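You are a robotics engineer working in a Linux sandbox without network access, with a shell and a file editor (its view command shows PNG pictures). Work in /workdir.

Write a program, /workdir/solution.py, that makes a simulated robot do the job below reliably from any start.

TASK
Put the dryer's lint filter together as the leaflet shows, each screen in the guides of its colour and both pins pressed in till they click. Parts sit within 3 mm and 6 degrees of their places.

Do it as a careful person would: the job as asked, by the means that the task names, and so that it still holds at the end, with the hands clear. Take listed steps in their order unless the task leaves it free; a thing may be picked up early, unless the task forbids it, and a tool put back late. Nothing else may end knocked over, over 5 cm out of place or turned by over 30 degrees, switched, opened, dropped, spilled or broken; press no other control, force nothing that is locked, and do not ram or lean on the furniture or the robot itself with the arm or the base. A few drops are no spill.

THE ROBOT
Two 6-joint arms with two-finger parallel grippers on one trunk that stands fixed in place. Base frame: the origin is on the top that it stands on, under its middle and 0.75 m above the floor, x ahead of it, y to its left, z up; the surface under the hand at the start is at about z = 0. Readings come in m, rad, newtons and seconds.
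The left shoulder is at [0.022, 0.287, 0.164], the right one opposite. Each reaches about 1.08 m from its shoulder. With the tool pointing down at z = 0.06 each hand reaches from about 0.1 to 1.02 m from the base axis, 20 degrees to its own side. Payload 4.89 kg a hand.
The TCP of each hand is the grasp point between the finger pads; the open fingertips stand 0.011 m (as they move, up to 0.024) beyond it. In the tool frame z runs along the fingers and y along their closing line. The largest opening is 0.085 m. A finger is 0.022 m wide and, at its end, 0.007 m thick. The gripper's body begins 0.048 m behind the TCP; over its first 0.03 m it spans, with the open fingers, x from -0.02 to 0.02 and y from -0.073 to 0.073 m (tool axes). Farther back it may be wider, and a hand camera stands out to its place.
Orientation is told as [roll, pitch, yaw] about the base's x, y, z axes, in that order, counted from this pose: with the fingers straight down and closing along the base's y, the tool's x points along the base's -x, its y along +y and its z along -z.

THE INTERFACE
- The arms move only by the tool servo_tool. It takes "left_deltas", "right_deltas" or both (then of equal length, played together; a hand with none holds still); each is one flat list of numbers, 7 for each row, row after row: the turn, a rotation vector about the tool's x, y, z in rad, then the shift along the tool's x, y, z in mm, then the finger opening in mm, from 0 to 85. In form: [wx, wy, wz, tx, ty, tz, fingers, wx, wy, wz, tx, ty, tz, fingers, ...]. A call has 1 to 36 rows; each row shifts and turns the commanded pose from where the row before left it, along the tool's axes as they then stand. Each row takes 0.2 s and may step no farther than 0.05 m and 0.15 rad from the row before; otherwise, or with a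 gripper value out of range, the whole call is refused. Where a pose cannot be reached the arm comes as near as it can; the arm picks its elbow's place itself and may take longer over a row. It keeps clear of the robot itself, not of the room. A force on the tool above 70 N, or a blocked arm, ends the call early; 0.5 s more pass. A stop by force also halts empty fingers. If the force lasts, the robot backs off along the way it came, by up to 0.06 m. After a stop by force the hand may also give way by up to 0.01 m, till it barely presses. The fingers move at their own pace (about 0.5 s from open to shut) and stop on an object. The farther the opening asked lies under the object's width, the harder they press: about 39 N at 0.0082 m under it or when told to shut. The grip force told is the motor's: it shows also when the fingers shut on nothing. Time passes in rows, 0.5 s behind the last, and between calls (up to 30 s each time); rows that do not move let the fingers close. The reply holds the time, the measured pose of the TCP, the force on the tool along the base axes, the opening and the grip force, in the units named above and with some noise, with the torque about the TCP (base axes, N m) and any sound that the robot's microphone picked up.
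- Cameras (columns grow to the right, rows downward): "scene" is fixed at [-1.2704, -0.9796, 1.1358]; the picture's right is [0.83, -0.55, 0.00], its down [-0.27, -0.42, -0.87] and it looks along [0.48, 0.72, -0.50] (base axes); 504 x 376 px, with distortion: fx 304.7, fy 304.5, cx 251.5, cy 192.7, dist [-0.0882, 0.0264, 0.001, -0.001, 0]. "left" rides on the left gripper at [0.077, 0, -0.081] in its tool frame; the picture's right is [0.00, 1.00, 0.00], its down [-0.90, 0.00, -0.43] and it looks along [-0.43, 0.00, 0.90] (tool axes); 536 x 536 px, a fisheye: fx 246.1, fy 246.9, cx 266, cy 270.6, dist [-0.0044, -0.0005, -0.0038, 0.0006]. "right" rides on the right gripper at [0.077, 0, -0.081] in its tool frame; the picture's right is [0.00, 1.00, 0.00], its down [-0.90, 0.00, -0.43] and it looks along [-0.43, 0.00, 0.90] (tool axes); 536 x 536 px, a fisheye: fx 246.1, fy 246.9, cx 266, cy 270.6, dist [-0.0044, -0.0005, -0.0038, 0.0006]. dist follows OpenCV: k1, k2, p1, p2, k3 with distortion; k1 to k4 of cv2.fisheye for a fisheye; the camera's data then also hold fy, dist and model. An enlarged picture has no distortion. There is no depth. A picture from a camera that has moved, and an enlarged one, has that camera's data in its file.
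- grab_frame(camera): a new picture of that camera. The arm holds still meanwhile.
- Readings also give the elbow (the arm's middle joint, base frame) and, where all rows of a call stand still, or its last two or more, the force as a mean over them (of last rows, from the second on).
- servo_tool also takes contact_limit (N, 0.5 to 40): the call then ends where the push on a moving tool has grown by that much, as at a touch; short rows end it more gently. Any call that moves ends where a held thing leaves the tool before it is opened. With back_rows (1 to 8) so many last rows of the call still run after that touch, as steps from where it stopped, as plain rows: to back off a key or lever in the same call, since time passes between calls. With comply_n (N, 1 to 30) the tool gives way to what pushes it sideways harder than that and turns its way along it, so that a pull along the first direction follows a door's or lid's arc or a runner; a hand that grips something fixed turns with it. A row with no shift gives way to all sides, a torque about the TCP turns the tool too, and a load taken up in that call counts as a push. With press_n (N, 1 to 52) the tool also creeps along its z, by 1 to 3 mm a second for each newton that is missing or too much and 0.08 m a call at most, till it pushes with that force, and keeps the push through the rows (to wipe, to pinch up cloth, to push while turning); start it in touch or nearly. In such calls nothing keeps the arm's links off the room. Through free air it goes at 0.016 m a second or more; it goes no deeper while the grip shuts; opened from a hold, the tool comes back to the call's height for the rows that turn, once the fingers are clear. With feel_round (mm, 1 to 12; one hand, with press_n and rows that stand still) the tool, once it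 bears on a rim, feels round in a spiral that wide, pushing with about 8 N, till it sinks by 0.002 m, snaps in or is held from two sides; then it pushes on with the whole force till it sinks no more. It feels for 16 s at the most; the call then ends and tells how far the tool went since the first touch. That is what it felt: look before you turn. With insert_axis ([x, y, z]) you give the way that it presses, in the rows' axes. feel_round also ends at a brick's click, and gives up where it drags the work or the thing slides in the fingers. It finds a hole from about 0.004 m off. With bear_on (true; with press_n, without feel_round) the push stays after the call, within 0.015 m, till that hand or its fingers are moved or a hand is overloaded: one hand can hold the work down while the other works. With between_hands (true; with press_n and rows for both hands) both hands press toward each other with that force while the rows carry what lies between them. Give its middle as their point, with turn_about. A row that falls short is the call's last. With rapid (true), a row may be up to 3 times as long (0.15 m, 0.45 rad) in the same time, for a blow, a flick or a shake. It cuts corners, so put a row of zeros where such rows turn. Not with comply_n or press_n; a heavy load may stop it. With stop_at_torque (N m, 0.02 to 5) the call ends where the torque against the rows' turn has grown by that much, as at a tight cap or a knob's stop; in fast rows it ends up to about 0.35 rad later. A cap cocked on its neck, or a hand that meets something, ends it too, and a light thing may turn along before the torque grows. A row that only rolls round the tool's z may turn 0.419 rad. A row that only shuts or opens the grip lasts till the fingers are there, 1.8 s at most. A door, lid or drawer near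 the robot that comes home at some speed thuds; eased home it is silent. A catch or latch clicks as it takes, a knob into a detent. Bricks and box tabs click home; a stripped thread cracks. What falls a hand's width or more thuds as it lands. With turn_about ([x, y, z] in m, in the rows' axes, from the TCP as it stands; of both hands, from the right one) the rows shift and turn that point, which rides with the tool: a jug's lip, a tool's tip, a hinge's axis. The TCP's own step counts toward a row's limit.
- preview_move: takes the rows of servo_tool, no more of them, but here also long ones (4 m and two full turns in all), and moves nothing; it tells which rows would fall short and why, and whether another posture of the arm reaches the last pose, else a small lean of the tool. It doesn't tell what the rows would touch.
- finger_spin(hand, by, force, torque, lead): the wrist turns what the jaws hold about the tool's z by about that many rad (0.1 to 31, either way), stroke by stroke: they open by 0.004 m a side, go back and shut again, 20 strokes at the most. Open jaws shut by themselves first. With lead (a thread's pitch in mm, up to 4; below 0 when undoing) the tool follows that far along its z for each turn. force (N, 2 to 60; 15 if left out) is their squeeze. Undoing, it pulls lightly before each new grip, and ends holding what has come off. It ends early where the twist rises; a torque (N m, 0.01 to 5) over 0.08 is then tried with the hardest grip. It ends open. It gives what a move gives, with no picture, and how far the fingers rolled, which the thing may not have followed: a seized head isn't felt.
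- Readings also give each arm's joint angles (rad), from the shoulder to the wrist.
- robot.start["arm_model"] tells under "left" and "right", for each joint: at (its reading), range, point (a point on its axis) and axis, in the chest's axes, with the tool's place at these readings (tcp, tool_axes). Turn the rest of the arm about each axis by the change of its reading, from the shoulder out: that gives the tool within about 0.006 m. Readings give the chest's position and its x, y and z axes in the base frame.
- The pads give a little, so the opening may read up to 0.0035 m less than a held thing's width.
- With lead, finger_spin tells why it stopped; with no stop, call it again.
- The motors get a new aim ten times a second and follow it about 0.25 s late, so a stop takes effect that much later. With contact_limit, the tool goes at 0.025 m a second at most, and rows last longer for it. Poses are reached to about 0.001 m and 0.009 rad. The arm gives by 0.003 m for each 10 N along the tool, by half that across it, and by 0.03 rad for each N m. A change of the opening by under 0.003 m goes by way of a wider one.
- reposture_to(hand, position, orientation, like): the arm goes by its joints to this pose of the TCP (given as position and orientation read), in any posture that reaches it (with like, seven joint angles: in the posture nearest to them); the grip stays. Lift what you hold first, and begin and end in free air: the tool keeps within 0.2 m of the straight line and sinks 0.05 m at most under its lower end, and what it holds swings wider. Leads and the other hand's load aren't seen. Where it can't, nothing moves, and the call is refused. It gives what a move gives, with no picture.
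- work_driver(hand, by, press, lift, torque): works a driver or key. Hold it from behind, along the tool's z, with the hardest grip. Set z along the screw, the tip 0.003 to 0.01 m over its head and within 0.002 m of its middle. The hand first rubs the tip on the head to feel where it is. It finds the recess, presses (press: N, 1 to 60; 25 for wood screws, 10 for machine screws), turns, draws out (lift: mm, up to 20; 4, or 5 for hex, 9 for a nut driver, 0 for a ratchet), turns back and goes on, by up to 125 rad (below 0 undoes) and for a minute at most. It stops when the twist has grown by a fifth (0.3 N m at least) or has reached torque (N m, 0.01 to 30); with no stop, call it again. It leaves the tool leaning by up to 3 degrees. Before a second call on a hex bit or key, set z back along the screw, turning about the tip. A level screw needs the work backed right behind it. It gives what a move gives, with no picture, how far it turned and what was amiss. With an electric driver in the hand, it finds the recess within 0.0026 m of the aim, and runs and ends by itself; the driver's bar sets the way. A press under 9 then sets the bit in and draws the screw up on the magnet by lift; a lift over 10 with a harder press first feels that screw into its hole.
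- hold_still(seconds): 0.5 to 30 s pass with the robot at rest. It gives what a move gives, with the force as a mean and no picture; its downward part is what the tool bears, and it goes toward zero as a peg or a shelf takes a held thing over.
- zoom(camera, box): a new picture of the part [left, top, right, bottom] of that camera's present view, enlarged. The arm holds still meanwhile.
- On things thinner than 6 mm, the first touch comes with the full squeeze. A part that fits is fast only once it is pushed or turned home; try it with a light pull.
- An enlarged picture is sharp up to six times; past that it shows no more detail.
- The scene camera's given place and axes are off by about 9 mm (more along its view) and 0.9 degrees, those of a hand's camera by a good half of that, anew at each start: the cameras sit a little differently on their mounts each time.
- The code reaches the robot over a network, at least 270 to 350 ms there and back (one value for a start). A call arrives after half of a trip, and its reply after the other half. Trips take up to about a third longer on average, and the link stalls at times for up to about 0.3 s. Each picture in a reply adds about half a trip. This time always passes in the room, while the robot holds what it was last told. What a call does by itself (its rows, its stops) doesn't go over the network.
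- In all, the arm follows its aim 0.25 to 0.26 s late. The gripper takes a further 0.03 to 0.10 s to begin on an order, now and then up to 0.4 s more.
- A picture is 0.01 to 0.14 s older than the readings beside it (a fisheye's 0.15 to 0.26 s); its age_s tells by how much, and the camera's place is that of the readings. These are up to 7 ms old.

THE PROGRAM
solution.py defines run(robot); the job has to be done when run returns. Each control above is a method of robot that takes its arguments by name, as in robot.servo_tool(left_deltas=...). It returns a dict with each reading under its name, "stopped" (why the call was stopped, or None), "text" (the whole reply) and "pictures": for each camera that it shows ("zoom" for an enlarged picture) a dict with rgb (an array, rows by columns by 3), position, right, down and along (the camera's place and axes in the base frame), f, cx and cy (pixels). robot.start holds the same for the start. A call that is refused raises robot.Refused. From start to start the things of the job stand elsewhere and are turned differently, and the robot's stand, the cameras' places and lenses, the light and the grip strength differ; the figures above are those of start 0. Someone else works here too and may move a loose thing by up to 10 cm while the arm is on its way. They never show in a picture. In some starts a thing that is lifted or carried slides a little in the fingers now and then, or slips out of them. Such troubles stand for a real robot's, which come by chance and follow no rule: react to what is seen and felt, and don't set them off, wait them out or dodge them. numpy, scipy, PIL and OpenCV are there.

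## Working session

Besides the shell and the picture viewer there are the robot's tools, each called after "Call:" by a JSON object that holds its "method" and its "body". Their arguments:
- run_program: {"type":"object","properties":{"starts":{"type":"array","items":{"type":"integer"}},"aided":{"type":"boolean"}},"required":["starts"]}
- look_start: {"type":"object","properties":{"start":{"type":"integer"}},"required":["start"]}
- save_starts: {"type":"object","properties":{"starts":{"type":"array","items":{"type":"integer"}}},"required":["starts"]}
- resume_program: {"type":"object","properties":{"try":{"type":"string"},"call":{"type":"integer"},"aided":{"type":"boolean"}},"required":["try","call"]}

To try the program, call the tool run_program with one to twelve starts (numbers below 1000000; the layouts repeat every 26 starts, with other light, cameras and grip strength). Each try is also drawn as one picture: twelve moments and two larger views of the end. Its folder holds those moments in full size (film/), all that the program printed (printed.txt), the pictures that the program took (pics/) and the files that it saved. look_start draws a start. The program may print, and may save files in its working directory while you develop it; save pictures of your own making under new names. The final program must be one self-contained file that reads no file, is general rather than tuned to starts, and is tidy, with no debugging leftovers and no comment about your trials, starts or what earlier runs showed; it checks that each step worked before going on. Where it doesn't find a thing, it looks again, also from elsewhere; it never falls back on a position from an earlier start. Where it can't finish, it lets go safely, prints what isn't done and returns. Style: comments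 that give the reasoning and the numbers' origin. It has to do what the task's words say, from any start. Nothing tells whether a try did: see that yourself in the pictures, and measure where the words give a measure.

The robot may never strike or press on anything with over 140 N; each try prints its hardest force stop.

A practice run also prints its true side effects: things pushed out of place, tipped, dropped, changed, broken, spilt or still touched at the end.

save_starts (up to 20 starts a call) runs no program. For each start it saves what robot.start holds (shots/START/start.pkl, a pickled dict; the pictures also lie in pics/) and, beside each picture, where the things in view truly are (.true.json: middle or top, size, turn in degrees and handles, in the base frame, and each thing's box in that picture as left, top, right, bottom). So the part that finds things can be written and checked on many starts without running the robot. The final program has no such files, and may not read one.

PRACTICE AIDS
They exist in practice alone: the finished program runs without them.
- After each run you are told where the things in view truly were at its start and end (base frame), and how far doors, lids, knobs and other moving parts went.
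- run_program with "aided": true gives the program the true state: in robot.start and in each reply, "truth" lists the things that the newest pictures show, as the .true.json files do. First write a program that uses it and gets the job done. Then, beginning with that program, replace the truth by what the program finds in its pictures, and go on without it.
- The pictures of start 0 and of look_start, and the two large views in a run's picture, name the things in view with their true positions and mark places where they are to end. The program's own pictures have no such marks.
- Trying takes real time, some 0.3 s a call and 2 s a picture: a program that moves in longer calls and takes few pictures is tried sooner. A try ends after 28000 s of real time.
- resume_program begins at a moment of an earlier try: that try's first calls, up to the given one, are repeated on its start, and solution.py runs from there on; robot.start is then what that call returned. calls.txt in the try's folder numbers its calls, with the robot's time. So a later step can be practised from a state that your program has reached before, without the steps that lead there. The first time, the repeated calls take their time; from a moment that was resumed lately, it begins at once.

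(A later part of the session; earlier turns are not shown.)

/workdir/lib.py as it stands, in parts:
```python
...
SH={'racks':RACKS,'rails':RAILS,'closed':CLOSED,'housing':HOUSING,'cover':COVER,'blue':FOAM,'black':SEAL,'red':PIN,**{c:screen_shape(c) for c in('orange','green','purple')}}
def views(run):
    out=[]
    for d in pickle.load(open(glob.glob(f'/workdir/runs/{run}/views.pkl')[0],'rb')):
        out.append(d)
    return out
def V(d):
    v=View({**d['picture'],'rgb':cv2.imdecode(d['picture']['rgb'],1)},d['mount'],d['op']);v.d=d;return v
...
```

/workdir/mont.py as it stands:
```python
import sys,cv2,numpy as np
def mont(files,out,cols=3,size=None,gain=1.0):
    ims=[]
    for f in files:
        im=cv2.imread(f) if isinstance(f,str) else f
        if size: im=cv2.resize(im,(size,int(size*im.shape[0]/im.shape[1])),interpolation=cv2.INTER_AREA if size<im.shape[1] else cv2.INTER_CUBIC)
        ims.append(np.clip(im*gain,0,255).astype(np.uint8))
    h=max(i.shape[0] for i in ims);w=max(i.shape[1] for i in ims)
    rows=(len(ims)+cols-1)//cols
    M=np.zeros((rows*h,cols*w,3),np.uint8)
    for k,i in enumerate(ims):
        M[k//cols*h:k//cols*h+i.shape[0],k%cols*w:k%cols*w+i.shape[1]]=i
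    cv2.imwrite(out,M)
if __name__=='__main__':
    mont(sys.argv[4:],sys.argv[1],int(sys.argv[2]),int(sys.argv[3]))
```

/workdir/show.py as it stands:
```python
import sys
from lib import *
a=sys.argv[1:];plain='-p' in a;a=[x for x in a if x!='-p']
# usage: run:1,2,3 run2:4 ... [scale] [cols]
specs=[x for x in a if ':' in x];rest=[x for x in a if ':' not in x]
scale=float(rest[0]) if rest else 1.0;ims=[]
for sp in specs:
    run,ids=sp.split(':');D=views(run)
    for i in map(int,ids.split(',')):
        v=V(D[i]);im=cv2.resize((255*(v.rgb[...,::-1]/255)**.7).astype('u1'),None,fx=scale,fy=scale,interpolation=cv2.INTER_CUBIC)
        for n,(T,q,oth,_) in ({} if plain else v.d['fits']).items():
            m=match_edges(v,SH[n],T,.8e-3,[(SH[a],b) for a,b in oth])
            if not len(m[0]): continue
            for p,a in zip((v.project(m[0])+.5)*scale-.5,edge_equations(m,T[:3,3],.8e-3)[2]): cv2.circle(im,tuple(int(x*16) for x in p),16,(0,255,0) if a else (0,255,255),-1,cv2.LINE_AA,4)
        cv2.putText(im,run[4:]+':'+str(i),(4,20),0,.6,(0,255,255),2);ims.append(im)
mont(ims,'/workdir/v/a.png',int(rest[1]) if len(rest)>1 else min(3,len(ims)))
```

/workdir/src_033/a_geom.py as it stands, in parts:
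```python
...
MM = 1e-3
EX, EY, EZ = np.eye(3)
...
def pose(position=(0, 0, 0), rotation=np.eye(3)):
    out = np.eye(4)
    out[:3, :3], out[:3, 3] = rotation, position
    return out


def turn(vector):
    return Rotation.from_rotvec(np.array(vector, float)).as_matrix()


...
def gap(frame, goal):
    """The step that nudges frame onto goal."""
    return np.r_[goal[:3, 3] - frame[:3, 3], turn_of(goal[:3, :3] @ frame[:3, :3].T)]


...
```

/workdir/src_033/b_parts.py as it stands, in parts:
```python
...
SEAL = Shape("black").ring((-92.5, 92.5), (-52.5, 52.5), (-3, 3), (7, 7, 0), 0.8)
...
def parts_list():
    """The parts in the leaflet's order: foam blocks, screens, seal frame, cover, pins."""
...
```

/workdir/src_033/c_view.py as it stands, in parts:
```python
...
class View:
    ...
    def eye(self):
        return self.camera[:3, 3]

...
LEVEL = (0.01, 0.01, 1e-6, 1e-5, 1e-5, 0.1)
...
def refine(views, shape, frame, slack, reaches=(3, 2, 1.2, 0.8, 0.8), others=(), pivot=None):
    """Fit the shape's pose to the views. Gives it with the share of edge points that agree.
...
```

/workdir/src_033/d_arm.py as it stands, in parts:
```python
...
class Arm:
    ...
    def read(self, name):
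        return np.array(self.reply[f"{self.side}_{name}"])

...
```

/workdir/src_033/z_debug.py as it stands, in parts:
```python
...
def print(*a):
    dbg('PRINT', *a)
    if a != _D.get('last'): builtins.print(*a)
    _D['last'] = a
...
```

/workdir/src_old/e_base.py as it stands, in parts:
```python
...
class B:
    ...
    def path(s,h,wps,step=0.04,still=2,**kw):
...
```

```bash
cd /workdir; sed -n 1,410p src/c_view.py
```

```text
# ---------------------------------------------------------------- pictures

# Added to brightness before contrasts are taken, so that the grain of dark places isn't an edge.
DARK = 12


class View:
    """One picture with the camera's pose. mount is the correction of the camera's told pose."""

    def __init__(self, picture, mount, opening=None):
        self.picture, self.mount = picture, mount
        self.rgb = np.asarray(picture["rgb"], np.float32)
        axes = np.array([picture["right"], picture["down"], picture["along"]], float).T
        self.told = pose(picture["position"], turn(turn_of(axes)))
        self.tool = self.told @ inv(CAMERA)
        self.fingers = None if opening is None else gripper(round(opening, 3))
        self.focal = np.array([picture["f"], picture.get("fy", picture["f"])], float)
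        self.centre = np.array([picture["cx"], picture["cy"]], float)
        self.fisheye = picture.get("model") == "fisheye"
        self._layers, self._nearest, self._fields = {}, {}, {}

    @property
    def camera(self):
        return self.told @ self.mount

    @property
    def eye(self):
        return self.camera[:3, 3]

    def project(self, points):
        local = carry(inv(self.camera), points)
        if not self.fisheye:
            return local[..., :2] / np.maximum(local[..., 2:], 1e-4) * self.focal + self.centre
        off_axis = np.linalg.norm(local[..., :2], axis=-1, keepdims=True) + 1e-12
        angle = np.arctan2(off_axis, local[..., 2:])
        angle = angle * np.polyval(np.r_[self.picture["dist"][::-1], 1], np.minimum(angle, 1.5) ** 2)
        return local[..., :2] / off_axis * angle * self.focal + self.centre

    def ray(self, pixels):
        plane = (np.asarray(pixels, float) - self.centre) / self.focal
        if self.fisheye:
            bent = np.linalg.norm(plane, axis=-1, keepdims=True) + 1e-12
            plane = plane / bent * np.tan(bent / np.polyval(np.r_[self.picture["dist"][::-1], 1], bent ** 2))
        return unit(np.concatenate([plane, np.ones_like(plane[..., :1])], -1)) @ self.camera[:3, :3].T

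    def in_frame(self, pixels, border=4):
        size = np.array(self.rgb.shape[1::-1])
        inside = np.all((pixels > border) & (pixels < size - 1 - border), axis=-1)
        if self.fisheye:
            inside &= np.linalg.norm(pixels - size / 2, axis=-1) < size[0] / 2 - border
        return inside

    def shows(self, points, others=()):
        """Which points are in the frame and hidden neither by the fingers nor by (shape, pose) in others."""
        seen = self.in_frame(self.project(points))
        if self.fingers is not None:
            others = [*others, (self.fingers, self.tool)]
        for shape, frame in others:
            back = inv(frame)
            seen &= ~shape.hides(carry(back, points), carry(back, self.eye), 0.8 * MM)
        return seen

    def layer(self, colour=None):
        """The picture with its grain smoothed, or each pixel's likeness to a colour."""
        if colour not in self._layers:
            smooth = cv2.GaussianBlur(self.rgb, (0, 0), 0.8)
            if colour == "black":
                smooth = -np.log(smooth[..., :2].mean(2) + DARK)
            elif colour:
                smooth = likeness(smooth, colour)
            self._layers[colour] = smooth
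        return self._layers[colour]

    def way_to(self, colour, points):
        """For each point, the shortest step that puts it on the colour in this picture."""
        if colour not in self._nearest:
            self._nearest[colour] = ndimage.distance_transform_edt(self.layer(colour) < 0.4, return_indices=True)
        distance, source = self._nearest[colour]
        pixels = np.clip(np.rint(self.project(points)), 0, len(distance) - 1).astype(int)
        at = pixels[..., 1], pixels[..., 0]
        ray, sight = self.ray(np.stack([source[1][at], source[0][at]], -1)), points - self.eye
        return (ray * np.sum(ray * sight, -1, keepdims=True) - sight) * (distance[at] > 0)[..., None]

    def support(self, points, directions, blur):
        """From -1 to 1 for each point: whether the picture has an edge there that runs along its direction."""
        if blur not in self._fields:
            self._fields[blur] = edge_field(cv2.GaussianBlur(self.layer(), (0, 0), blur), 0.2 * blur)
        pixels = self.project(points)
        tangent = unit(self.project(points + directions * MM) - pixels)
        columns, rows = np.moveaxis(np.clip(np.rint(pixels), 0, len(self.rgb) - 1).astype(int), -1, 0)
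        return (self._fields[blur][rows, columns] * (tangent @ [-1j, -1]) ** 2).real * self.in_frame(pixels)

    def sample(self, layer, pixels):
        flat = np.clip(pixels, -1e4, 1e4).astype(np.float32)
        return cv2.remap(layer, flat[..., 0], flat[..., 1], cv2.INTER_LINEAR, borderMode=cv2.BORDER_REPLICATE)


def likeness(rgb, colour):
    """0 to 1 for each pixel: how well its hue and saturation fit the colour."""
    # The counter is grey, so the pale pixels tell the camera's colour cast.
    some = rgb[::6, ::6].reshape(-1, 3)
    pale = some[(some.min(1) > 0.68 * some.max(1)) & (some.min(1) > 35) & (some.max(1) < 240)]
    if len(pale) > 100:
        rgb = rgb / np.median(pale / pale.mean(1, keepdims=True), axis=0)
    hue, saturation, value = cv2.split(cv2.cvtColor(rgb.astype(np.float32), cv2.COLOR_RGB2HSV))
    middle, spread, least = COLOURS[colour]
    off = np.abs((hue - middle + 180) % 360 - 180)
    return (np.clip((spread - off) / 6 + 0.5, 0, 1) * np.clip((saturation - least) / 0.25 + 0.5, 0, 1)
            * np.clip((saturation * value - 4) / 6, 0, 1))


# ---------------------------------------------------------------- fitting shapes to pictures

# Slack for refine: a thing known to stand level at its height, and one that may lie anyhow.
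LEVEL = (0.01, 0.01, 1e-6, 1e-5, 1e-5, 0.1)
LOOSE = (0.01, 0.01, 0.01, 0.15, 0.15, 0.15)
# Till the camera is calibrated, a level thing may seem to hover or lean a little.
NEARLY_LEVEL = (0.01, 0.01, 0.002, 0.01, 0.01, 0.1)
# The random searches share one sequence, so that a search that is repeated tries other poses.
RANDOM = np.random.default_rng(0)


def match_edges(view, shape, frame, reach, others=()):
    """Look for each visible edge point of the shape within reach (m) across its edge.

    Gives the points, the directions searched, the offsets found (m), their weights (0: no edge
    there) and the size of a pixel at each point (m).
    """
    eye = carry(inv(frame), view.eye)
    points, across = shape.outline(eye)
    # A coloured edge needs another colour behind it, so its line of sight is tested further on too.
    tested = eye + 2 * (points + across * 0.5 * MM - eye) if shape.colour else points
    # The solids are shrunk by the edges' rounding so that an edge doesn't hide itself.
    free = ~shape.hides(tested, eye, -0.3 * shape.edges[:, 9].max() - 0.25 * MM)
    points, across = carry(frame, points[free]), across[free] @ frame[:3, :3].T
    seen = view.shows(points, others)
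    points, across = points[seen], across[seen]
    if len(points) == 0:
        return points, across, np.zeros(0), np.zeros(0), np.zeros(0)
    along = np.cross(across, unit(view.eye - points))
    pixels = view.project(points)
    tangent = unit(view.project(points + along * 1e-4) - pixels)
    step = (view.project(points + across * 1e-4) - pixels) / 1e-4
    step -= tangent * np.sum(step * tangent, 1, keepdims=True)
    grain = 1 / np.linalg.norm(step, axis=1)
    span = np.clip(reach / grain, 2.0, 60.0)
    offsets = np.arange(-np.ceil(span.max()) - 3, np.ceil(span.max()) + 3.1, 0.5)
    line = pixels[:, None] + unit(step)[:, None] * offsets[:, None]

    def profile(colour):
        return sum(view.sample(view.layer(colour), line + k * tangent[:, None]) for k in (-1.5, 0, 1.5)) / 3

    shade = profile(None)
    shade /= shade.mean(1, keepdims=True) + DARK
    slope = np.sqrt(np.mean((shade[:, 3:-7] - shade[:, 7:-3]) ** 2, axis=2)) / 2
    if shape.colour:
        # Of a coloured part only those steps count across which its colour fades outward.
        tint = profile(shape.colour)
        slope *= np.clip(3 * (tint[:, :-10] - tint[:, 10:]) - 0.2, 0, 1)
    offsets = offsets[5:-5]
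    middle = slope[:, 1:-1]
    peaks = (middle >= slope[:, :-2]) & (middle > slope[:, 2:]) & (np.abs(offsets[1:-1]) <= span[:, None])
    faint = 0.012 if shape.colour is None else 0.025
    merit = peaks * middle / (middle + 4 * faint) * np.exp(-(offsets[1:-1] / span[:, None]) ** 2)
    best = merit.argmax(1) + 1
    before, top, after = (slope[np.arange(len(best)), best + k] for k in (-1, 0, 1))
    found = offsets[best] + 0.25 * np.clip((after - before) / (2 * top - before - after + 1e-9), -1, 1)
    weight = np.where(merit.max(1) > 0, np.clip(top / faint - 1, 0, 1), 0)
    return points, across, found * grain, weight, grain


def edge_equations(match, centre, reach):
    """Weighted linear equations for a step of the shape about centre, and which points already agree."""
    points, across, offset, weight, grain = match
    noise = np.hypot(0.5 * grain, 0.15 * MM)
    trust = np.sqrt(weight / (1 + (offset / np.maximum(0.5 * reach, 1.5 * noise)) ** 2)) / noise
    rows = np.c_[across, np.cross(points - centre, across)] * trust[:, None]
    return rows, offset * trust, (weight > 0.3) & (np.abs(offset) < 3 * noise)


def refine(views, shape, frame, slack, reaches=(3, 2, 1.2, 0.8, 0.8), others=(), pivot=None):
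    """Fit the shape's pose to the views. Gives it with the share of edge points that agree.

    slack is how far the pose may be expected to change: 3 shifts (m) along and 3 turns (rad) about
    the axes of pivot, or else the base's axes through the shape. reaches (mm) is the search width
    of each round.
    """
    pivot = pose(frame[:3, 3]) if pivot is None else pivot
    # Neighbouring edge points err together, so the prior counts as much as 16 of them.
    stiff = 4 / np.asarray(slack, float)
    start, change, agree = inv(pivot) @ frame, np.eye(4), np.zeros(1)
    for reach in np.array(reaches) * MM:
        parts = [edge_equations(match_edges(view, shape, frame, reach, others), (pivot @ change)[:3, 3], reach)
                 for view in views]
        rows, sides, agree = (np.concatenate(column) for column in zip(*parts))
        if len(agree) < 12:
            return frame, 0.0
        rows = np.vstack([rows @ np.kron(np.eye(2), pivot[:3, :3]), np.diag(stiff)])
        change = nudged(change, np.linalg.lstsq(rows, np.r_[sides, stiff * gap(change, np.eye(4))], rcond=None)[0])
        frame = pivot @ change @ start
    return frame, float(agree.mean())


def track(view, shape, frame, slack, others):
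    """Like refine, from several starts: the housing's many parallel edges can each pass for their neighbour."""
    fits = [refine([view], shape, frame, slack, (1.2, 0.8, 0.6, 0.6), others)]
    fits += [refine([view], shape, frame @ pose([x * MM, y * MM, 0]), slack, (4, 2.5, 1.5, 1, 0.6, 0.6), others)
             for x, y in ((0, 0), (3, 3), (-3, 3), (3, -3), (-3, -3))]
    return max(fits, key=lambda fit: fit[1])


def edge_field(rgb, faint):
    """Each pixel's edge as a complex number: up to 1 in size, at twice the angle of its slope.

    With the angle doubled, light-dark and dark-light agree, and clutter sums to nothing.
    """
    shade = np.log(rgb + DARK)
    slope = cv2.Sobel(shade, cv2.CV_32F, 1, 0) + 1j * cv2.Sobel(shade, cv2.CV_32F, 0, 1)
    return np.mean(slope ** 2, 2) / (np.mean(np.abs(slope) ** 2, 2) + faint ** 2)


def distinct(frames, distance, count):
    """The first count frames that lie at least distance from those before them."""
    kept = []
    for frame in frames:
        if len(kept) < count and all(apart(frame, other) > distance for other in kept):
            kept.append(frame)
    return kept


def sweep(view, shape, z, top, centre, radius, cell=2 * MM, count=4):
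    """Likeliest level poses (origin at height z) of a shape, by the edges on its level top (own frame)."""
    size = np.linalg.norm(shape.corners[:, :2], axis=1).max()
    half, kernel = int((radius + size) / cell) + 2, int(size / cell) + 2
    steps = np.arange(-half, half + 1) * cell
    grid = np.stack([*np.meshgrid(centre[0] + steps, centre[1] + steps), np.full((len(steps),) * 2, z + top)], -1)
    pixels = view.project(grid)
    blur = 0.4 * cell * view.focal[0] / max(view.eye[2] - z - top, 0.05)
    field = edge_field(view.sample(cv2.GaussianBlur(view.layer(), (0, 0), blur), pixels), 0.25)
    field *= view.in_frame(pixels)
    field = np.dstack([field.real, field.imag]).astype(np.float32)
    point, first, second, _ = np.split(shape.edges, [3, 6, 9], axis=1)
    level = (np.abs(point[:, 2] - top) < 1.5 * MM) & ((first + second)[:, 2] > 0.5)
    places, normals = point[level] @ [1, 1j, 0] / cell, (first + second)[level] @ [1, 1j, 0]
    found = []
    for yaw in np.radians(np.arange(0, 180, 2.0)):
        spin = np.exp(1j * yaw)
        at, heading = places * spin + kernel * (1 + 1j), (normals * spin) ** 2
        pattern = np.zeros((2 * kernel + 1, 2 * kernel + 1, 2), np.float32)
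        np.add.at(pattern, (np.rint(at.imag).astype(int), np.rint(at.real).astype(int)),
                  np.c_[heading.real, heading.imag])
        score = cv2.matchTemplate(field, pattern, cv2.TM_CCORR) / len(places)
        for _ in range(2):
            _, best, _, (column, row) = cv2.minMaxLoc(score)
            found.append((best, pose(grid[row + kernel, column + kernel] - EZ * top, turn(EZ * yaw))))
            cv2.circle(score, (column, row), int(0.03 / cell), -1, -1)
    return distinct([frame for _, frame in sorted(found, key=lambda item: -item[0])], 0.02, count)


def tumble(views, shape, frame, housing, tries=1500):
    """The pose near frame, at any slant, whose edges the views support best: a random search that narrows.

    Edges that would lie in the counter or the housing count against it, or it would settle on the housing's own.
    """
    eye = carry(inv(frame), np.mean([view.eye for view in views], axis=0))
    points, across = shape.outline(eye)
    some = RANDOM.permutation(len(points))[:48]
    points, directions = points[some], unit(np.cross(across, eye - points))[some]
    places, turns = frame[None, :3, 3], frame[None, :3, :3]
    for spread in np.geomspace(1, 0.04, 12):
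        parents = RANDOM.integers(len(places), size=tries)
        places = places[parents] + RANDOM.normal(0, 0.03 * spread, (tries, 3))
        turns = turn(RANDOM.normal(0, 0.3 * spread, (tries, 3))) @ turns[parents]
        axes = turns.transpose(0, 2, 1)
        marks = places[:, None] + points @ axes
        support = sum(view.support(marks, directions @ axes, round(0.7 + 3 * spread)) for view in views)
        buried = np.all(np.abs(carry(inv(housing), marks)) < HOUSING_BODY, axis=-1) | (marks[..., 2] < -5 * MM)
        best = np.argsort(-np.where(buried, -1, support).sum(1))[:30]
        places, turns = places[best], turns[best]
    return pose(places[0], turns[0])


def find_leaflet(views, centre):
    """The pose of the leaflet, which faces the robot from behind centre, by a coarse and a fine search; or None."""
    ends = np.pad(np.array(LEAFLET_LINES) * MM, ((0, 0), (0, 0), (1, 0)))
    points = np.concatenate([np.linspace(*line, 7) for line in ends])
    directions = np.repeat(unit(ends[:, 1] - ends[:, 0]), 7, axis=0)
    best, found = 0, pose(centre + 0.22 * EX, LEAFLET_LEAN)
    for span, step, swing in ((0.26, 0.007, 0.15), (0.008, 0.002, 0.03)):
        steps = np.arange(-span, span + MM, step)
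        places = found[:3, 3] + np.array(list(itertools.product(steps, steps, [0])))
        for rotation in turn(EZ * np.linspace(-swing, swing, 7)[:, None]) @ found[:3, :3]:
            support = np.mean([view.support(places[:, None] + points @ rotation.T, directions @ rotation.T, 1)
                               for view in views], axis=(0, 2))
            if support.max() > best:
                best, found = support.max(), pose(places[support.argmax()], rotation)
    dbg("leaflet", found, best)  # DBG
    # Clutter sums to nearly nothing, so it will do if about a third of the lines show.
    return found if best > 0.3 else None


def coloured_places(views, colour, centre, radius):
    """Clouds of points low over the counter that have the colour in two views or more, the surest first.

    Each comes with the three views that show it best.
    """
    steps = np.arange(-radius, radius, 0.005)
    grid = np.stack(np.meshgrid(centre[0] + steps, centre[1] + steps, np.arange(0.003, 0.09, 0.008)), -1)
    marks = []
    for view in views:
        pixels = view.project(grid.reshape(len(steps), -1, 3))
        marks.append(((view.sample(view.layer(colour), pixels) > 0.3) & view.in_frame(pixels)).reshape(grid.shape[:3]))
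    votes = np.sum(marks, axis=0)
    labels, count = ndimage.label(ndimage.binary_dilation(votes >= 2, np.ones((2, 2, 3))))
    clouds = [(labels == label) & (votes >= 2) for label in range(1, count + 1)]
    clouds.sort(key=lambda cloud: -np.sum(4.0 ** np.minimum(votes[cloud], 3)))
    for cloud in clouds[:1 + len(views)]:
        if cloud.sum() > 15:
            support = [-np.sum(4.0 ** votes[cloud & mark]) for mark in marks]
            yield grid[cloud], [views[k] for k in np.argsort(support)[:3]]


def settle(views, shape, cloud, others, tries=192):
    """Rough poses at which a shape lies on its colour in all views, but not on a twin of it in others.

    Many tries start in the cloud, on any face and at any heading. In each round the points of a try
    that fall beside the colour pull it toward the nearest pixel that has it. Half of the tries must
    rest flat on the counter or a board. The best try of each kind is given.
    """
    point, first, second, rounding = np.split(shape.edges[RANDOM.permutation(len(shape.edges))[:48]], [3, 6, 9], 1)
    marks = point - 0.4 * rounding * (first + second)
    places = cloud[RANDOM.integers(len(cloud), size=tries)]
    turns = (turn(EZ * RANDOM.uniform(0, 2 * np.pi, (tries, 1)))
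             @ Rotation.create_group("O").as_matrix()[np.arange(tries) % 24])
    resting = np.arange(tries) < tries // 2
    kinds = np.abs(turns[:, 2]).argmax(1) + 3 * resting
    for reach in np.geomspace(0.03, 0.002, 16):
        arms = marks @ turns.transpose(0, 2, 1)
        lowest = arms[..., 2].min(1)
        places[:, 2] = np.clip(places[:, 2] + lowest, 0, np.where(resting, BOARD, 1)) - lowest
        damping = np.tile(np.r_[1, 1, 1, [np.mean(marks ** 2)] * 3] * 0.5, (tries, 1))
        damping[resting | (reach > 0.015), 3:5] = 1e3
        matrix, sides, misfit = damping[:, None] * np.eye(6), np.zeros((tries, 6, 1)), np.zeros(tries)
        for view in views:
            pull = view.way_to(shape.colour, places[:, None] + arms)
            size = np.linalg.norm(pull, axis=-1, keepdims=True)
            rows = np.concatenate([unit(pull), np.cross(arms, unit(pull))], -1)
            trust = 1 / (1 + (size / reach) ** 2)
            matrix += rows.transpose(0, 2, 1) @ (rows * trust)
            sides += rows.transpose(0, 2, 1) @ (size * trust)
            misfit -= trust.mean((1, 2))
        step = np.linalg.solve(matrix, sides)[..., 0]
        places, turns = places + step[:, :3], turn(step[:, 3:]) @ turns
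    cores = (places[:, None] + 0.5 * arms).reshape(-1, 3)
    for twin in (frame for other, frame in others if other is shape):
        misfit += 10 * (shape.distance(carry(inv(twin), cores)).reshape(tries, -1).min(1) < 0)
    return [pose(places[k], turns[k]) for k in (np.argmin(misfit + 100 * (kinds != kind)) for kind in range(6))]


def best_fit(views, shape, guesses, others=()):
    """The guess that fits the views best once refined, and its merit: the share of edges that agree."""
    found = [(None, 0.0)]
    for guess in guesses:
        frame, agree = refine(views, shape, guess, LOOSE, (8, 6, 4, 3, 2, 1.2, 0.8, 0.8), others)
        # Of poses that fit alike, one that rests on a face, on the counter or a board, is the likelier.
        tilt = np.arccos(min(1, np.abs(frame[2, :3]).max()))
        raised = np.clip(carry(frame, shape.corners)[:, 2].min() / BOARD - 1.3, 0, 1)
        found.append((frame, agree - 0.15 * tilt - 0.1 * raised))
    return max(found, key=lambda fit: fit[1])


# ---------------------------------------------------------------- the hand camera's mount

def rough_mount(view):
    """The camera's shift on its mount, by trying all within 16 mm (thrice the told error) on the pads."""
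    points, across = PADS.outline(CAMERA[:3, 3])
    points, across = carry(view.tool, points), across @ view.tool[:3, :3].T
    steps = np.arange(-16, 16.1, 0.8) * MM
    shifts = np.array(list(itertools.product(steps, steps, steps[::2])))
    along = unit(np.cross(across, view.eye - points))
    support = [view.support(points - (some @ view.told[:3, :3].T)[:, None], along, 2).sum(1)
               for some in np.array_split(shifts, 12)]
    return pose(shifts[np.argmax(np.concatenate(support))])


def fit_mount(mount, pad_views, housing_views):
    """Correct mount, which the views share, in place. housing_views pairs each view with a rough pose.

    The pads fix the camera's place on the hand, and the housing, standing level on the counter, its
    slant. The housing's place is left free in each view, since it may be moved between them.
    """
    frames = [view.tool for view in pad_views] + [frame for _, frame in housing_views]
    views = pad_views + [view for view, _ in housing_views]
    stiff = 4 / np.array([0.006] * 3 + [0.01] * 3)
    for reach in (3, 3, 2, 2, 1.5, 1.5, 1.2, 1, 1, 0.8, 0.8, 0.8):
        system = [np.c_[np.diag(stiff), stiff * gap(mount, np.eye(4))]]
        for k, view in enumerate(views):
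            shape, width = (PADS, 0.5 * reach * MM) if view in pad_views else (HOUSING, reach * MM)
            if shape is HOUSING:
                frames[k] = refine([view], shape, frames[k], LEVEL, [reach])[0]
            rows, sides, _ = edge_equations(match_edges(view, shape, frames[k], width), view.eye, width)
            block = np.c_[-rows @ np.kron(np.eye(2), view.told[:3, :3]), sides]
            if shape is HOUSING:
                free = rows[:, [0, 1, 5]]
                block -= free @ np.linalg.lstsq(free, block, rcond=None)[0]
            system.append(block)
        system = np.vstack(system)
        mount[:] = nudged(mount, np.linalg.lstsq(system[:, :6], system[:, 6], rcond=None)[0])
```

```bash
cd /workdir; cat > t47.py <<'E'
from lib import *
import itertools
D=views('033_start1048')
part=parts_list()[5]
def test(ids, diag=False):
    vs=[V(D[i]) for i in ids]
    T,q,oth,_=vs[-1].d['fits']['black']
    others=[(SH[a],b) for a,b in oth]
    H=[b for a,b in oth if a=='housing'][0]
    seat=H@part.seat
    guesses=[pose(EZ*z) for z in np.arange(0,part.depth+0.003,0.006)]
    high=0.006
    guesses+=[pose(EZ*high,turn(side*high*axis)) for side in (-1,1) for axis in (EX/0.049,EY/0.089)]
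    slack=(0.002,0.002,0.003,0.03,0.03,0.03)
    for g in guesses:
        f,a=refine(vs,SEAL,seat@g,slack,others=others)
        print('  ',ids,np.round(gap(np.eye(4),inv(seat)@f)*1e3,1),round(a,3))
test([77]);test([97]);test([77,97]);test([99])
E
python3 t47.py; grep -h 'seated seal' runs/03[0-3]*/log.txt | awk '{print $7,$8,$9,$10,$11,$12,$13}' | head -80
```

```text
   [77] [-2.   1.2 -1.8  1.8  5.   5.9] 0.769
   [77] [ -0.6   0.8   6.1 -10.4 -51.3   7.7] 0.685
   [77] [ -0.2   1.7   6.9 -17.7 -32.   -4.3] 0.509
   [77] [-0.5 -0.8 19.6 -3.8  0.9  6. ] 0.201
   [77] [  1.3  -1.8  24.8   0.6 -13.9   4. ] 0.2
   [77] [  0.5   0.8   5.3 -97.5   6.2   6.4] 0.487
   [77] [ -1.    0.8   6.1 -10.3 -61.6   4.4] 0.671
   [77] [  0.5   0.8   6.1  20.  -21.3   7.5] 0.546
   [77] [  1.2   0.6   3.8 -10.   64.   15.8] 0.215
   [97] [-1.2 -0.9 -1.5 -1.8 16.1  4.5] 0.77
   [97] [ -0.9   0.3   6.    1.8 -58.5   1. ] 0.793
   [97] [ -0.2  -0.4   8.3  13.  -14.2   7.3] 0.642
   [97] [  2.6   0.8  15.6 -10.1 -22.7   7.8] 0.414
   [97] [-1.2  2.4 23.9 -8.5  5.8  3.8] 0.298
   [97] [  1.   -0.9   6.1 -20.5 -13.5   7.1] 0.699
   [97] [ -1.3   0.3   6.    3.3 -68.6   3. ] 0.791
   [97] [  0.7   0.2   5.4 102.4   7.7   2.6] 0.673
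   [97] [  1.2   0.1   4.7  19.7  69.9 -17.2] 0.381
   [77, 97] [-1.6 -1.4 -0.1 41.   8.6  7.6] 0.531
   [77, 97] [ -0.9   0.2   6.4  15.6 -31.5  -4.2] 0.53
   [77, 97] [ -2.1   0.4   7.8  33.1 -52.6   4. ] 0.527
   [77, 97] [  2.1   0.4  15.2 -46.9  -6.1   3.9] 0.338
   [77, 97] [ -2.    1.2  19.4 -31.3  -6.8   5.4] 0.248
   [77, 97] [  0.2  -0.1   5.8 -55.3  -6.6  -5.5] 0.442
   [77, 97] [ -1.8   0.4   7.   23.1 -55.5  -1.8] 0.571
   [77, 97] [  0.7   0.3   6.  101.    9.9   1.8] 0.528
   [77, 97] [ 1.4  0.   5.5 30.4 42.5 -7.9] 0.409
   [99] [ 0.7 -0.6 -0.1  3.8 -3.5  0.8] 0.835
   [99] [-0.9 -0.   3.1 44.9 -7.   5.3] 0.702
   [99] [ 0.3  1.1 11.6 22.1  6.1  3.4] 0.41
   [99] [ 0.1  2.3 19.6 24.7  2.2  0.9] 0.292
   [99] [ 0.3  3.3 26.4 16.7 -5.3  2.3] 0.32
   [99] [   0.4   -0.7    4.2 -117.    -2.1   -3. ] 0.27
   [99] [ -0.3  -0.2   2.6  -3.7 -55.9   7.2] 0.601
   [99] [-0.5  0.9  6.3 91.  -0.6  3.7] 0.72
   [99] [ 1.1 -0.1  5.2  9.7 61.7 -4.1] 0.661
[-0.98 0.67 -0.14 -6.52 -1.78 -0.13] 0.935
[-0.36 0.68 -0.05 -13 16 1.88] 0.799
[-0.35 0.74 0.24 -3.99 4.56 0.07] 0.933
[0.14 0.74 0.04 -6.60 -5.13 0.05] 0.894
[0.74 -0.59 0.00 7.10 1.66 0.05] 0.975
[0.82 -0.44 -0.03 11 3.44 0.07] 0.944
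[0.62 -0.25 -0.02 12 3.93 0.63] 0.946
[-0.03 -2.09 -6.31 134 2.00 0.53] 0.798
[-0.61 0.34 0.13 17 1.67 0.33] 0.899
[0.65 -0.12 -0.09 13 0.19 -0.81] 0.958
[0.87 0.23 -0.05 2.91 0.77 -0.13] 0.713
[0.15 0.77 -0.05 -10 -8.24 0.89] 0.872
[0.41 -0.45 -0.12 6.56 -11 1.33] 0.945
[0.74 -0.57 -0.09 10 3.73 0.13] 0.923
[-0.41 0.73 0.07 0.47 -1.99 0.66] 0.689
[0.61 -0.45 -0.13 4.59 0.33 -0.01] 0.747
[0.45 -0.70 0.73 12 -4.43 -2.60] 0.746
[0.68 -0.52 0.08 12 0.94 -0.83] 0.958
[0.59 -0.71 0.09 6.89 -0.16 0.14] 0.795
[-0.41 -1.14 0.16 0.33 -2.65 -0.70] 0.973
[-0.42 0.75 0.06 -0.67 -6.87 2.19] 0.825
[0.43 -0.90 0.09 9.47 -4.56 -1.85] 0.954
[0.53 -1.03 0.17 3.43 0.64 -0.00] 0.966
[0.70 -0.60 -0.29 12 -2.23 -1.63] 0.97
[0.22 0.51 0.38 12 10 -1.09] 0.779
[0.32 -0.95 0.18 2.09 13 -1.33] 0.94
[0.48 0.06 0.09 1.58 -3.44 -5.67] 0.654
[0.31 2.43 2.12 5.67 1.27 -4.94] 0.773
[0.37 1.90 1.59 12 4.59 -5.27] 0.779
[0.21 2.55 1.91 4.35 0.97 -5.95] 0.776
[0.28 2.31 1.76 5.27 0.48 -5.87] 0.769
[-0.14 0.95 -5.95 -52 -26 -0.99] 0.793
[-0.25 -0.88 0.07 -1.54 -4.88 -0.82] 0.835
[-0.20 -1.05 0.08 1.47 -4.06 -2.91] 0.964
[0.98 -0.14 0.01 9.01 5.01 -0.91] 0.95
[-0.57 0.64 -0.25 1.75 -6.69 1.32] 0.952
```

```bash
cd /workdir; cat > t48.py <<'E'
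import glob,re,numpy as np,collections
R=collections.defaultdict(list)
for f in sorted(glob.glob('runs/0[23]*/log.txt')):
    for l in open(f):
        m=re.search(r'v(\d+) c\d+ seated (.*) \[(.*)\] (\S+) \(',l)
        if m: R[m[2].split()[-1]].append((f[5:-8],int(m[1]),np.array(m[3].split(),float),float(m[4])))
for k,v in R.items():
    e=np.array([x[2] for x in v]);a=np.array([x[3] for x in v])
    print(k,len(v),'z pct',np.percentile(e[:,2],[0,2,10,50,90,98,100]).round(2),'agree',np.percentile(a,[0,2,10,50]).round(2))
    for x in v:
        if x[2][2]>1.0 and k in('frame','cover'): print('   ',x)
print([ (x[0],x[1],x[2][2]) for x in R['frame'] if abs(x[2][2])>1])
print([ (x[0],x[1],x[2][2]) for x in R['cover'] if abs(x[2][2])>1])
E
python3 t48.py
```

```text
block 136 z pct [-2.   -1.45 -0.22  0.36  0.74  0.99  1.35] agree [0.86 0.92 0.97 1.  ]
screen 202 z pct [-42.   -35.   -29.    -0.59   0.34   0.79   3.43] agree [0.51 0.51 0.57 0.74]
cover 66 z pct [-4.28 -3.05 -0.28  0.04  0.26  0.4   0.48] agree [0.82 0.84 0.88 0.91]
frame 73 z pct [-6.33 -6.25 -0.3   0.07  0.37  1.84  2.12] agree [0.63 0.66 0.75 0.92]
    ('033_start1048', 71, array([ 0.31,  2.43,  2.12,  5.67,  1.27, -4.94]), 0.773)
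    ('033_start1048', 73, array([ 0.37,  1.9 ,  1.59, 12.  ,  4.59, -5.27]), 0.779)
    ('033_start1048', 75, array([ 0.21,  2.55,  1.91,  4.35,  0.97, -5.95]), 0.776)
    ('033_start1048', 77, array([ 0.28,  2.31,  1.76,  5.27,  0.48, -5.87]), 0.769)
pin 123 z pct [-8.9  -7.9  -2.3   0.57  1.09  1.4   3.01] agree [0.72 0.78 0.82 0.89]
[('021_start61', 91, np.float64(-6.33)), ('023_start102', 67, np.float64(-4.06)), ('025_start75', 78, np.float64(-6.17)), ('031_start20', 57, np.float64(-6.31)), ('033_start1048', 71, np.float64(2.12)), ('033_start1048', 73, np.float64(1.59)), ('033_start1048', 75, np.float64(1.91)), ('033_start1048', 77, np.float64(1.76)), ('033_start1048', 97, np.float64(-5.95))]
[('024_start53', 118, np.float64(-4.07)), ('024_start53', 132, np.float64(-4.28))]
```

```bash
cd /workdir; cat > t49.py <<'E'
from lib import *
import re,os
from multiprocessing import Pool
part=parts_list()[5]
def one(f):
    run=f[5:-8];out=[]
    if not os.path.exists(f'runs/{run}/views.pkl'): return out
    ids=[int(m[1]) for m in re.finditer(r'v(\d+) c\d+ seated seal',open(f).read())]
    if not ids: return out
    D=views(run)
    for i in ids:
        v=V(D[i]);T,q,oth,_=v.d['fits']['black']
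        others=[(SH[a],b) for a,b in oth];seat=[b for a,b in oth if a=='housing'][0]@part.seat
        guesses=[pose(EZ*z) for z in np.arange(0,part.depth+0.003,0.006)];high=0.006
        guesses+=[pose(EZ*high,turn(side*high*axis)) for side in (-1,1) for axis in (EX/0.049,EY/0.089)]
        fits=[refine([v],SEAL,seat@g,(0.002,0.002,0.003,0.03,0.03,0.03),others=others) for g in guesses]
        lv=refine([v],SEAL,seat,(0.001,0.001,1e-6,1e-5,1e-5,0.01),others=others)
        up=[x for x in fits if x[0][2,3]-seat[2,3]>2.3e-3];b=max(up,key=lambda x:x[1])
        out.append('%s %d free %.2f z%.1f level %.2f xy%s  up %.2f %s'%(run,i,fits[0][1],(fits[0][0][2,3]-seat[2,3])*1e3,lv[1],np.round((inv(seat)@lv[0])[:2,3]*1e3,1),b[1],np.round(gap(np.eye(4),inv(seat)@b[0])[2:5]*1e3)))
    return out
with Pool(4) as p:
    for o in p.map(one,sorted(glob.glob('runs/0[23]*/log.txt'))):
        for l in o: print(l)
E
OMP_NUM_THREADS=1 python3 t49.py
```

```text
021_start39 101 free 0.93 z-0.1 level 0.57 xy[ 0.8 -0.6]  up 0.58 [ 5.  0. 66.]
021_start52 95 free 0.94 z-0.2 level 0.80 xy[-0.8  0.6]  up 0.74 [  5. -82.  -1.]
021_start58 111 free 0.80 z-0.2 level 0.96 xy[-0.9  0.4]  up 0.78 [  3. -51.   4.]
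021_start61 91 free 0.82 z-1.2 level 0.48 xy[-1.6  0.6]  up 0.95 [  6. -11. -66.]
021_start61 93 free 0.93 z-0.1 level 0.89 xy[0.8 0.6]  up 0.77 [  3. -45.  -2.]
023_start102 67 free 0.65 z-0.1 level 0.85 xy[0.7 0.2]  up 0.68 [  4. -93.  -9.]
023_start102 69 free 0.81 z-0.4 level 0.75 xy[0.8 0.2]  up 0.64 [   4. -103.  -12.]
023_start32 57 free 0.95 z-0.1 level 0.76 xy[0.6 0.7]  up 0.68 [ 5. -4. 63.]
023_start33 61 free 0.96 z-0.5 level 0.62 xy[ 0.6 -0.4]  up 0.72 [ 5. 85.  1.]
023_start35 57 free 0.92 z-0.3 level 0.69 xy[-0.7  0.5]  up 0.79 [  3. -49.   4.]
023_start51 57 free 0.75 z-0.3 level 0.75 xy[0.  0.1]  up 0.60 [  4. -85.  -6.]
023_start65 57 free 0.78 z-0.2 level 0.91 xy[ 0.6 -0.2]  up 0.51 [ 7. 17. 63.]
023_start74 61 free 0.87 z-0.2 level 0.64 xy[-0.5  0.3]  up 0.67 [  5. -86.  -3.]
023_start90 70 free 0.88 z-0.2 level 0.72 xy[0.3 0.6]  up 0.64 [  5. -11.  68.]
024_start54 102 free 0.92 z-0.1 level 0.94 xy[ 0.7 -0.3]  up 0.79 [ 3. 49. -2.]
024_start57 121 free 0.95 z0.2 level 0.61 xy[0.4 0.7]  up 0.68 [  4.  -1. -61.]
024_start60 118 free 0.81 z-0.1 level 0.63 xy[-0.7 -0.4]  up 0.78 [ 4. 57. -0.]
024_start62 81 free 0.95 z-0.0 level 0.93 xy[0.6 0.2]  up 0.69 [ 5.  0. 63.]
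024_start63 106 free 0.95 z-0.3 level 0.88 xy[ 0.6 -0.5]  up 0.72 [  3.  23. -10.]
024_start66 95 free 0.82 z0.0 level 0.88 xy[-0.8 -0.6]  up 0.68 [  5. 102.   7.]
025_start68 72 free 0.89 z0.0 level 0.90 xy[-0.9  0.3]  up 0.67 [  5. -97.  15.]
025_start70 71 free 0.68 z-0.1 level 0.55 xy[ 0.6 -0.2]  up 0.70 [  7. 119.  -0.]
025_start71 77 free 0.95 z0.3 level 0.61 xy[ 0.6 -0.7]  up 0.70 [  7. 112.   2.]
025_start75 78 free 0.86 z-0.8 level 0.86 xy[1.4 0.6]  up 0.90 [  6. -11.  66.]
025_start75 80 free 0.96 z-0.0 level 0.92 xy[-0.2  0.7]  up 0.70 [ 5. -2. 66.]
025_start79 67 free 0.93 z0.0 level 0.63 xy[ 0.7 -0.7]  up 0.71 [  8. 118.   6.]
025_start82 67 free 0.96 z0.3 level 0.93 xy[-0.7  0.7]  up 0.78 [  3. -43.   1.]
025_start86 72 free 0.89 z-0.3 level 0.66 xy[-0.8 -0.6]  up 0.84 [ 2. 38.  9.]
025_start88 83 free 0.93 z-0.2 level 0.88 xy[-0.6  0.4]  up 0.74 [  3. -45.   2.]
029_start113 57 free 0.97 z0.2 level 0.95 xy[-0.6  0.8]  up 0.79 [  3. -45.  -1.]
029_start129 62 free 0.93 z0.3 level 0.77 xy[ 0.8 -0.8]  up 0.74 [ 4. 55.  3.]
029_start168 61 free 0.94 z0.2 level 0.95 xy[ 0.5 -0.6]  up 0.67 [ 4.  4. 60.]
029_start227 62 free 0.67 z-0.2 level 0.57 xy[0.6 0.2]  up 0.57 [   7. -115.   -3.]
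029_start253 65 free 0.63 z0.7 level 0.49 xy[-0.5  0.4]  up 0.64 [ 7. 47. -5.]
029_start357 57 free 0.94 z0.0 level 0.63 xy[-0.8  0.4]  up 0.78 [  3. -43.  -7.]
029_start55 59 free 0.95 z0.1 level 0.70 xy[-0.5  0.7]  up 0.68 [ 4.  2. 62.]
029_start97 61 free 0.80 z-0.2 level 0.72 xy[0.6 0.3]  up 0.61 [  3. -57.  -2.]
030_start116 57 free 0.94 z0.1 level 0.58 xy[-0.8  0.7]  up 0.73 [   7. -107.   -1.]
030_start128 71 free 0.80 z0.0 level 0.75 xy[ 0.8 -0.5]  up 0.67 [  3.  59. -12.]
030_start154 68 free 0.93 z-0.2 level 0.93 xy[ 0.8 -0.2]  up 0.68 [  3. -12. -66.]
030_start201 57 free 0.89 z-0.0 level 0.55 xy[0.5 0.4]  up 0.77 [  2. -40.  -6.]
030_start357 57 free 0.98 z-0.0 level 0.64 xy[ 0.6 -0.6]  up 0.79 [ 3. 45. -3.]
030_start71 57 free 0.94 z0.0 level 0.92 xy[ 0.7 -0.3]  up 0.79 [ 3. 43. -2.]
031_start12 57 free 0.95 z0.0 level 0.92 xy[ 0.5 -0.6]  up 0.69 [  5.   1. -65.]
031_start20 57 free 0.38 z-0.3 level 0.46 xy[0.2 1.3]  up 0.80 [   6. -134.   -4.]
031_start20 59 free 0.90 z-0.1 level 0.71 xy[0.7 0.5]  up 0.69 [  3. -60.  -7.]
031_start23 57 free 0.96 z0.1 level 0.93 xy[-0.7  0.5]  up 0.79 [  3. -42.   4.]
031_start7 63 free 0.71 z0.0 level 0.62 xy[0.7 0.4]  up 0.64 [  5. 108.  -1.]
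031_start71 57 free 0.87 z0.1 level 0.61 xy[0.5 0.3]  up 0.71 [   7. -115.   -2.]
031_start9 57 free 0.95 z0.1 level 0.86 xy[-0.7  0.6]  up 0.67 [  5. -10.  64.]
032_start12 71 free 0.92 z0.1 level 0.82 xy[ 0.5 -0.7]  up 0.79 [ 3. 45. -1.]
032_start17 73 free 0.69 z-0.1 level 0.68 xy[0.7 0.3]  up 0.69 [   7. -103.    4.]
032_start2 67 free 0.75 z0.1 level 0.66 xy[ 0.6 -0.2]  up 0.73 [  6. 101.   1.]
032_start22 67 free 0.75 z-0.7 level 0.71 xy[-0.7  0.3]  up 0.61 [  3. -53.   2.]
032_start23 67 free 0.96 z-0.1 level 0.94 xy[-0.6  0.1]  up 0.79 [  3. -45.   4.]
032_start3 69 free 0.80 z-0.1 level 0.70 xy[-0.7  0.2]  up 0.64 [   6. -101.    9.]
033_start1040 62 free 0.97 z-0.2 level 0.97 xy[-0.7  0.8]  up 0.76 [  5. -80.  -0.]
033_start1041 57 free 0.82 z-0.1 level 0.89 xy[0.6 0.5]  up 0.79 [  3. -49.  -1.]
033_start1042 61 free 0.95 z-0.1 level 0.63 xy[ 0.7 -0.3]  up 0.74 [ 5. 82. -1.]
033_start1043 57 free 0.97 z-0.2 level 0.68 xy[-0.7  0.7]  up 0.79 [  3. -46.   0.]
033_start1044 57 free 0.97 z0.3 level 0.95 xy[-0.8  0.3]  up 0.79 [  3. -50.   2.]
033_start1045 64 free 0.78 z-0.4 level 0.73 xy[-0.6  0.4]  up 0.75 [  4. -68.   0.]
033_start1046 57 free 0.94 z-0.2 level 0.89 xy[-0.8 -0.5]  up 0.74 [  2. -71.  -0.]
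033_start1047 70 free 0.65 z-0.1 level 0.60 xy[0.5 0.1]  up 0.62 [  5. 107.   5.]
033_start1048 71 free 0.77 z-2.1 level 0.30 xy[-1.2  0.8]  up 0.69 [  6. -10. -51.]
033_start1048 73 free 0.78 z-1.6 level 0.35 xy[-1.4  0.7]  up 0.70 [  6. -12. -53.]
033_start1048 75 free 0.78 z-1.9 level 0.34 xy[-1.4  0.8]  up 0.71 [  6. -11. -52.]
033_start1048 77 free 0.77 z-1.8 level 0.34 xy[-1.2  0.8]  up 0.68 [  6. -10. -51.]
033_start1048 97 free 0.77 z-1.5 level 0.30 xy[-1.1 -0.5]  up 0.79 [  6.   2. -59.]
033_start1048 99 free 0.83 z-0.1 level 0.79 xy[ 0.8 -0.6]  up 0.72 [ 6. 91. -1.]
033_start1049 57 free 0.96 z-0.1 level 0.71 xy[-0.7  0.8]  up 0.82 [  3. -37.   4.]
033_start1050 68 free 0.95 z-0.0 level 0.91 xy[-0.7  0.3]  up 0.72 [  3. -27.  21.]
033_start1051 57 free 0.95 z0.2 level 0.79 xy[0.7 0.6]  up 0.82 [  3. -42.  -6.]
```

```bash
cd /workdir; cat > t50.py <<'E'
from lib import *
import re,os
from multiprocessing import Pool
part=parts_list()[5]
def one(f):
    run=f[5:-8];out=[]
    if not os.path.exists(f'runs/{run}/views.pkl'): return out
    ids=[int(m[1]) for m in re.finditer(r'v(\d+) c\d+ seated seal',open(f).read())]
    if not ids: return out
    D=views(run)
    for i in ids:
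        v=V(D[i]);T,q,oth,_=v.d['fits']['black']
        others=[(SH[a],b) for a,b in oth];seat=[b for a,b in oth if a=='housing'][0]@part.seat
        guesses=[pose(EZ*z) for z in np.arange(0,part.depth+0.003,0.006)];high=0.006
        guesses+=[pose(EZ*high,turn(side*high*axis)) for side in (-1,1) for axis in (EX/0.049,EY/0.089)]
        sl=(0.002,0.002,0.003,0.03,0.03,0.03)
        fits=[refine([v],SEAL,seat@g,sl,others=others) for g in guesses]
        fits2=[refine([v],SEAL,seat@g,sl,(1.2,.8,.8,.8),others=others) for g in guesses]
        lv=max((refine([v],SEAL,seat@pose([x*MM,y*MM,0]),LEVEL,(1.2,.8,.8,.8),others=others) for x,y in ((0,0),(1,1),(-1,1),(1,-1),(-1,-1))),key=lambda x:x[1])
        l0=refine([v],SEAL,seat,LEVEL,(1.2,.8,.8,.8),others=others)
        up=[x for x in fits+fits2 if x[0][2,3]-seat[2,3]>2.3e-3];b=max(up,key=lambda x:x[1])
        out.append((lv[1]-b[1],'%s %d free %.2f z%.1f narrow %.2f z%.1f l0 %.2f level %.2f xy%s  up %.2f %s'%(run,i,fits[0][1],(fits[0][0][2,3]-seat[2,3])*1e3,fits2[0][1],(fits2[0][0][2,3]-seat[2,3])*1e3,l0[1],lv[1],np.round((inv(seat)@lv[0])[:2,3]*1e3,1),b[1],np.round(gap(np.eye(4),inv(seat)@b[0])[2:5]*1e3))))
    return out
with Pool(4) as p:
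    o=sorted(sum(p.map(one,sorted(glob.glob('runs/0[23]*/log.txt'))),[]))
for l in o[:28]: print(l[1])
E
OMP_NUM_THREADS=1 python3 t50.py; python3 show.py 025_start70:71 029_start253:65 025_start75:78 -p 1.1
```

```text
033_start1048 97 free 0.77 z-1.5 narrow 0.56 z-0.9 l0 0.28 level 0.43 xy[-1.1 -1. ]  up 0.79 [  6.   2. -59.]
029_start253 65 free 0.63 z0.7 narrow 0.56 z-0.2 l0 0.46 level 0.46 xy[-0.3  0.4]  up 0.81 [  6.  93. -19.]
021_start61 91 free 0.82 z-1.2 narrow 0.71 z0.3 l0 0.42 level 0.60 xy[-2.1  0.4]  up 0.95 [  6. -11. -66.]
031_start20 57 free 0.38 z-0.3 narrow 0.35 z0.4 l0 0.46 level 0.49 xy[0.9 1.4]  up 0.80 [   6. -134.   -4.]
033_start1048 71 free 0.77 z-2.1 narrow 0.34 z0.4 l0 0.43 level 0.43 xy[-1.3  0.9]  up 0.69 [  6. -10. -51.]
033_start1048 75 free 0.78 z-1.9 narrow 0.38 z0.4 l0 0.43 level 0.44 xy[-1.5  1. ]  up 0.71 [  6. -11. -52.]
033_start1048 73 free 0.78 z-1.6 narrow 0.37 z0.4 l0 0.43 level 0.44 xy[-1.3  1.2]  up 0.70 [  6. -12. -53.]
033_start1048 77 free 0.77 z-1.8 narrow 0.37 z0.3 l0 0.42 level 0.44 xy[-1.3  1.2]  up 0.68 [  6. -10. -51.]
025_start70 71 free 0.68 z-0.1 narrow 0.68 z-0.1 l0 0.56 level 0.56 xy[ 0.6 -0.2]  up 0.70 [  7. 119.  -0.]
033_start1042 61 free 0.95 z-0.1 narrow 0.95 z-0.1 l0 0.63 level 0.63 xy[ 0.7 -0.4]  up 0.74 [ 5. 82. -1.]
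031_start71 57 free 0.87 z0.1 narrow 0.89 z0.1 l0 0.60 level 0.61 xy[0.6 0.4]  up 0.71 [   7. -115.   -2.]
025_start75 78 free 0.86 z-0.8 narrow 0.84 z-0.8 l0 0.82 level 0.83 xy[1.7 0.7]  up 0.90 [  6. -11.  66.]
032_start2 67 free 0.75 z0.1 narrow 0.75 z0.1 l0 0.65 level 0.66 xy[ 0.6 -0.2]  up 0.73 [  6. 101.   1.]
023_start35 57 free 0.92 z-0.3 narrow 0.80 z-0.3 l0 0.70 level 0.75 xy[-0.7  0.3]  up 0.79 [  3. -49.   4.]
025_start79 67 free 0.93 z0.0 narrow 0.93 z0.0 l0 0.66 level 0.67 xy[ 0.7 -0.7]  up 0.71 [  8. 118.   6.]
023_start74 61 free 0.87 z-0.2 narrow 0.88 z-0.2 l0 0.64 level 0.64 xy[-0.5  0.3]  up 0.67 [  5. -86.  -3.]
033_start1045 64 free 0.78 z-0.4 narrow 0.67 z-0.5 l0 0.73 level 0.73 xy[-0.7  0.4]  up 0.75 [  4. -68.   0.]
023_start33 61 free 0.96 z-0.5 narrow 0.96 z-0.5 l0 0.66 level 0.70 xy[ 0.7 -0.3]  up 0.72 [ 5. 85.  1.]
031_start7 63 free 0.71 z0.0 narrow 0.73 z0.0 l0 0.62 level 0.62 xy[ 0.7 -1.1]  up 0.64 [  5. 108.  -1.]
021_start39 101 free 0.93 z-0.1 narrow 0.93 z-0.1 l0 0.58 level 0.58 xy[ 0.8 -0.6]  up 0.58 [ 5.  0. 66.]
032_start17 73 free 0.69 z-0.1 narrow 0.72 z-0.1 l0 0.68 level 0.69 xy[0.7 0.3]  up 0.69 [   7. -103.    4.]
025_start86 72 free 0.89 z-0.3 narrow 0.96 z-0.3 l0 0.84 level 0.84 xy[-0.8 -0.8]  up 0.84 [ 2. 38.  9.]
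029_start227 62 free 0.67 z-0.2 narrow 0.66 z-0.2 l0 0.57 level 0.57 xy[0.6 0.2]  up 0.57 [   7. -115.   -3.]
029_start97 61 free 0.80 z-0.2 narrow 0.80 z-0.2 l0 0.61 level 0.61 xy[ 0.6 -0.2]  up 0.61 [  3. -57.  -2.]
033_start1047 70 free 0.65 z-0.1 narrow 0.69 z-0.1 l0 0.61 level 0.64 xy[0.5 0.1]  up 0.62 [  5. 107.   5.]
031_start20 59 free 0.90 z-0.1 narrow 0.67 z-0.4 l0 0.71 level 0.71 xy[0.7 0.5]  up 0.69 [  3. -60.  -7.]
030_start116 57 free 0.94 z0.1 narrow 0.94 z0.1 l0 0.58 level 0.78 xy[-0.8  0.7]  up 0.73 [   7. -107.   -1.]
030_start201 57 free 0.89 z-0.0 narrow 0.89 z-0.0 l0 0.83 level 0.83 xy[0.5 0.5]  up 0.77 [  2. -40.  -6.]
```

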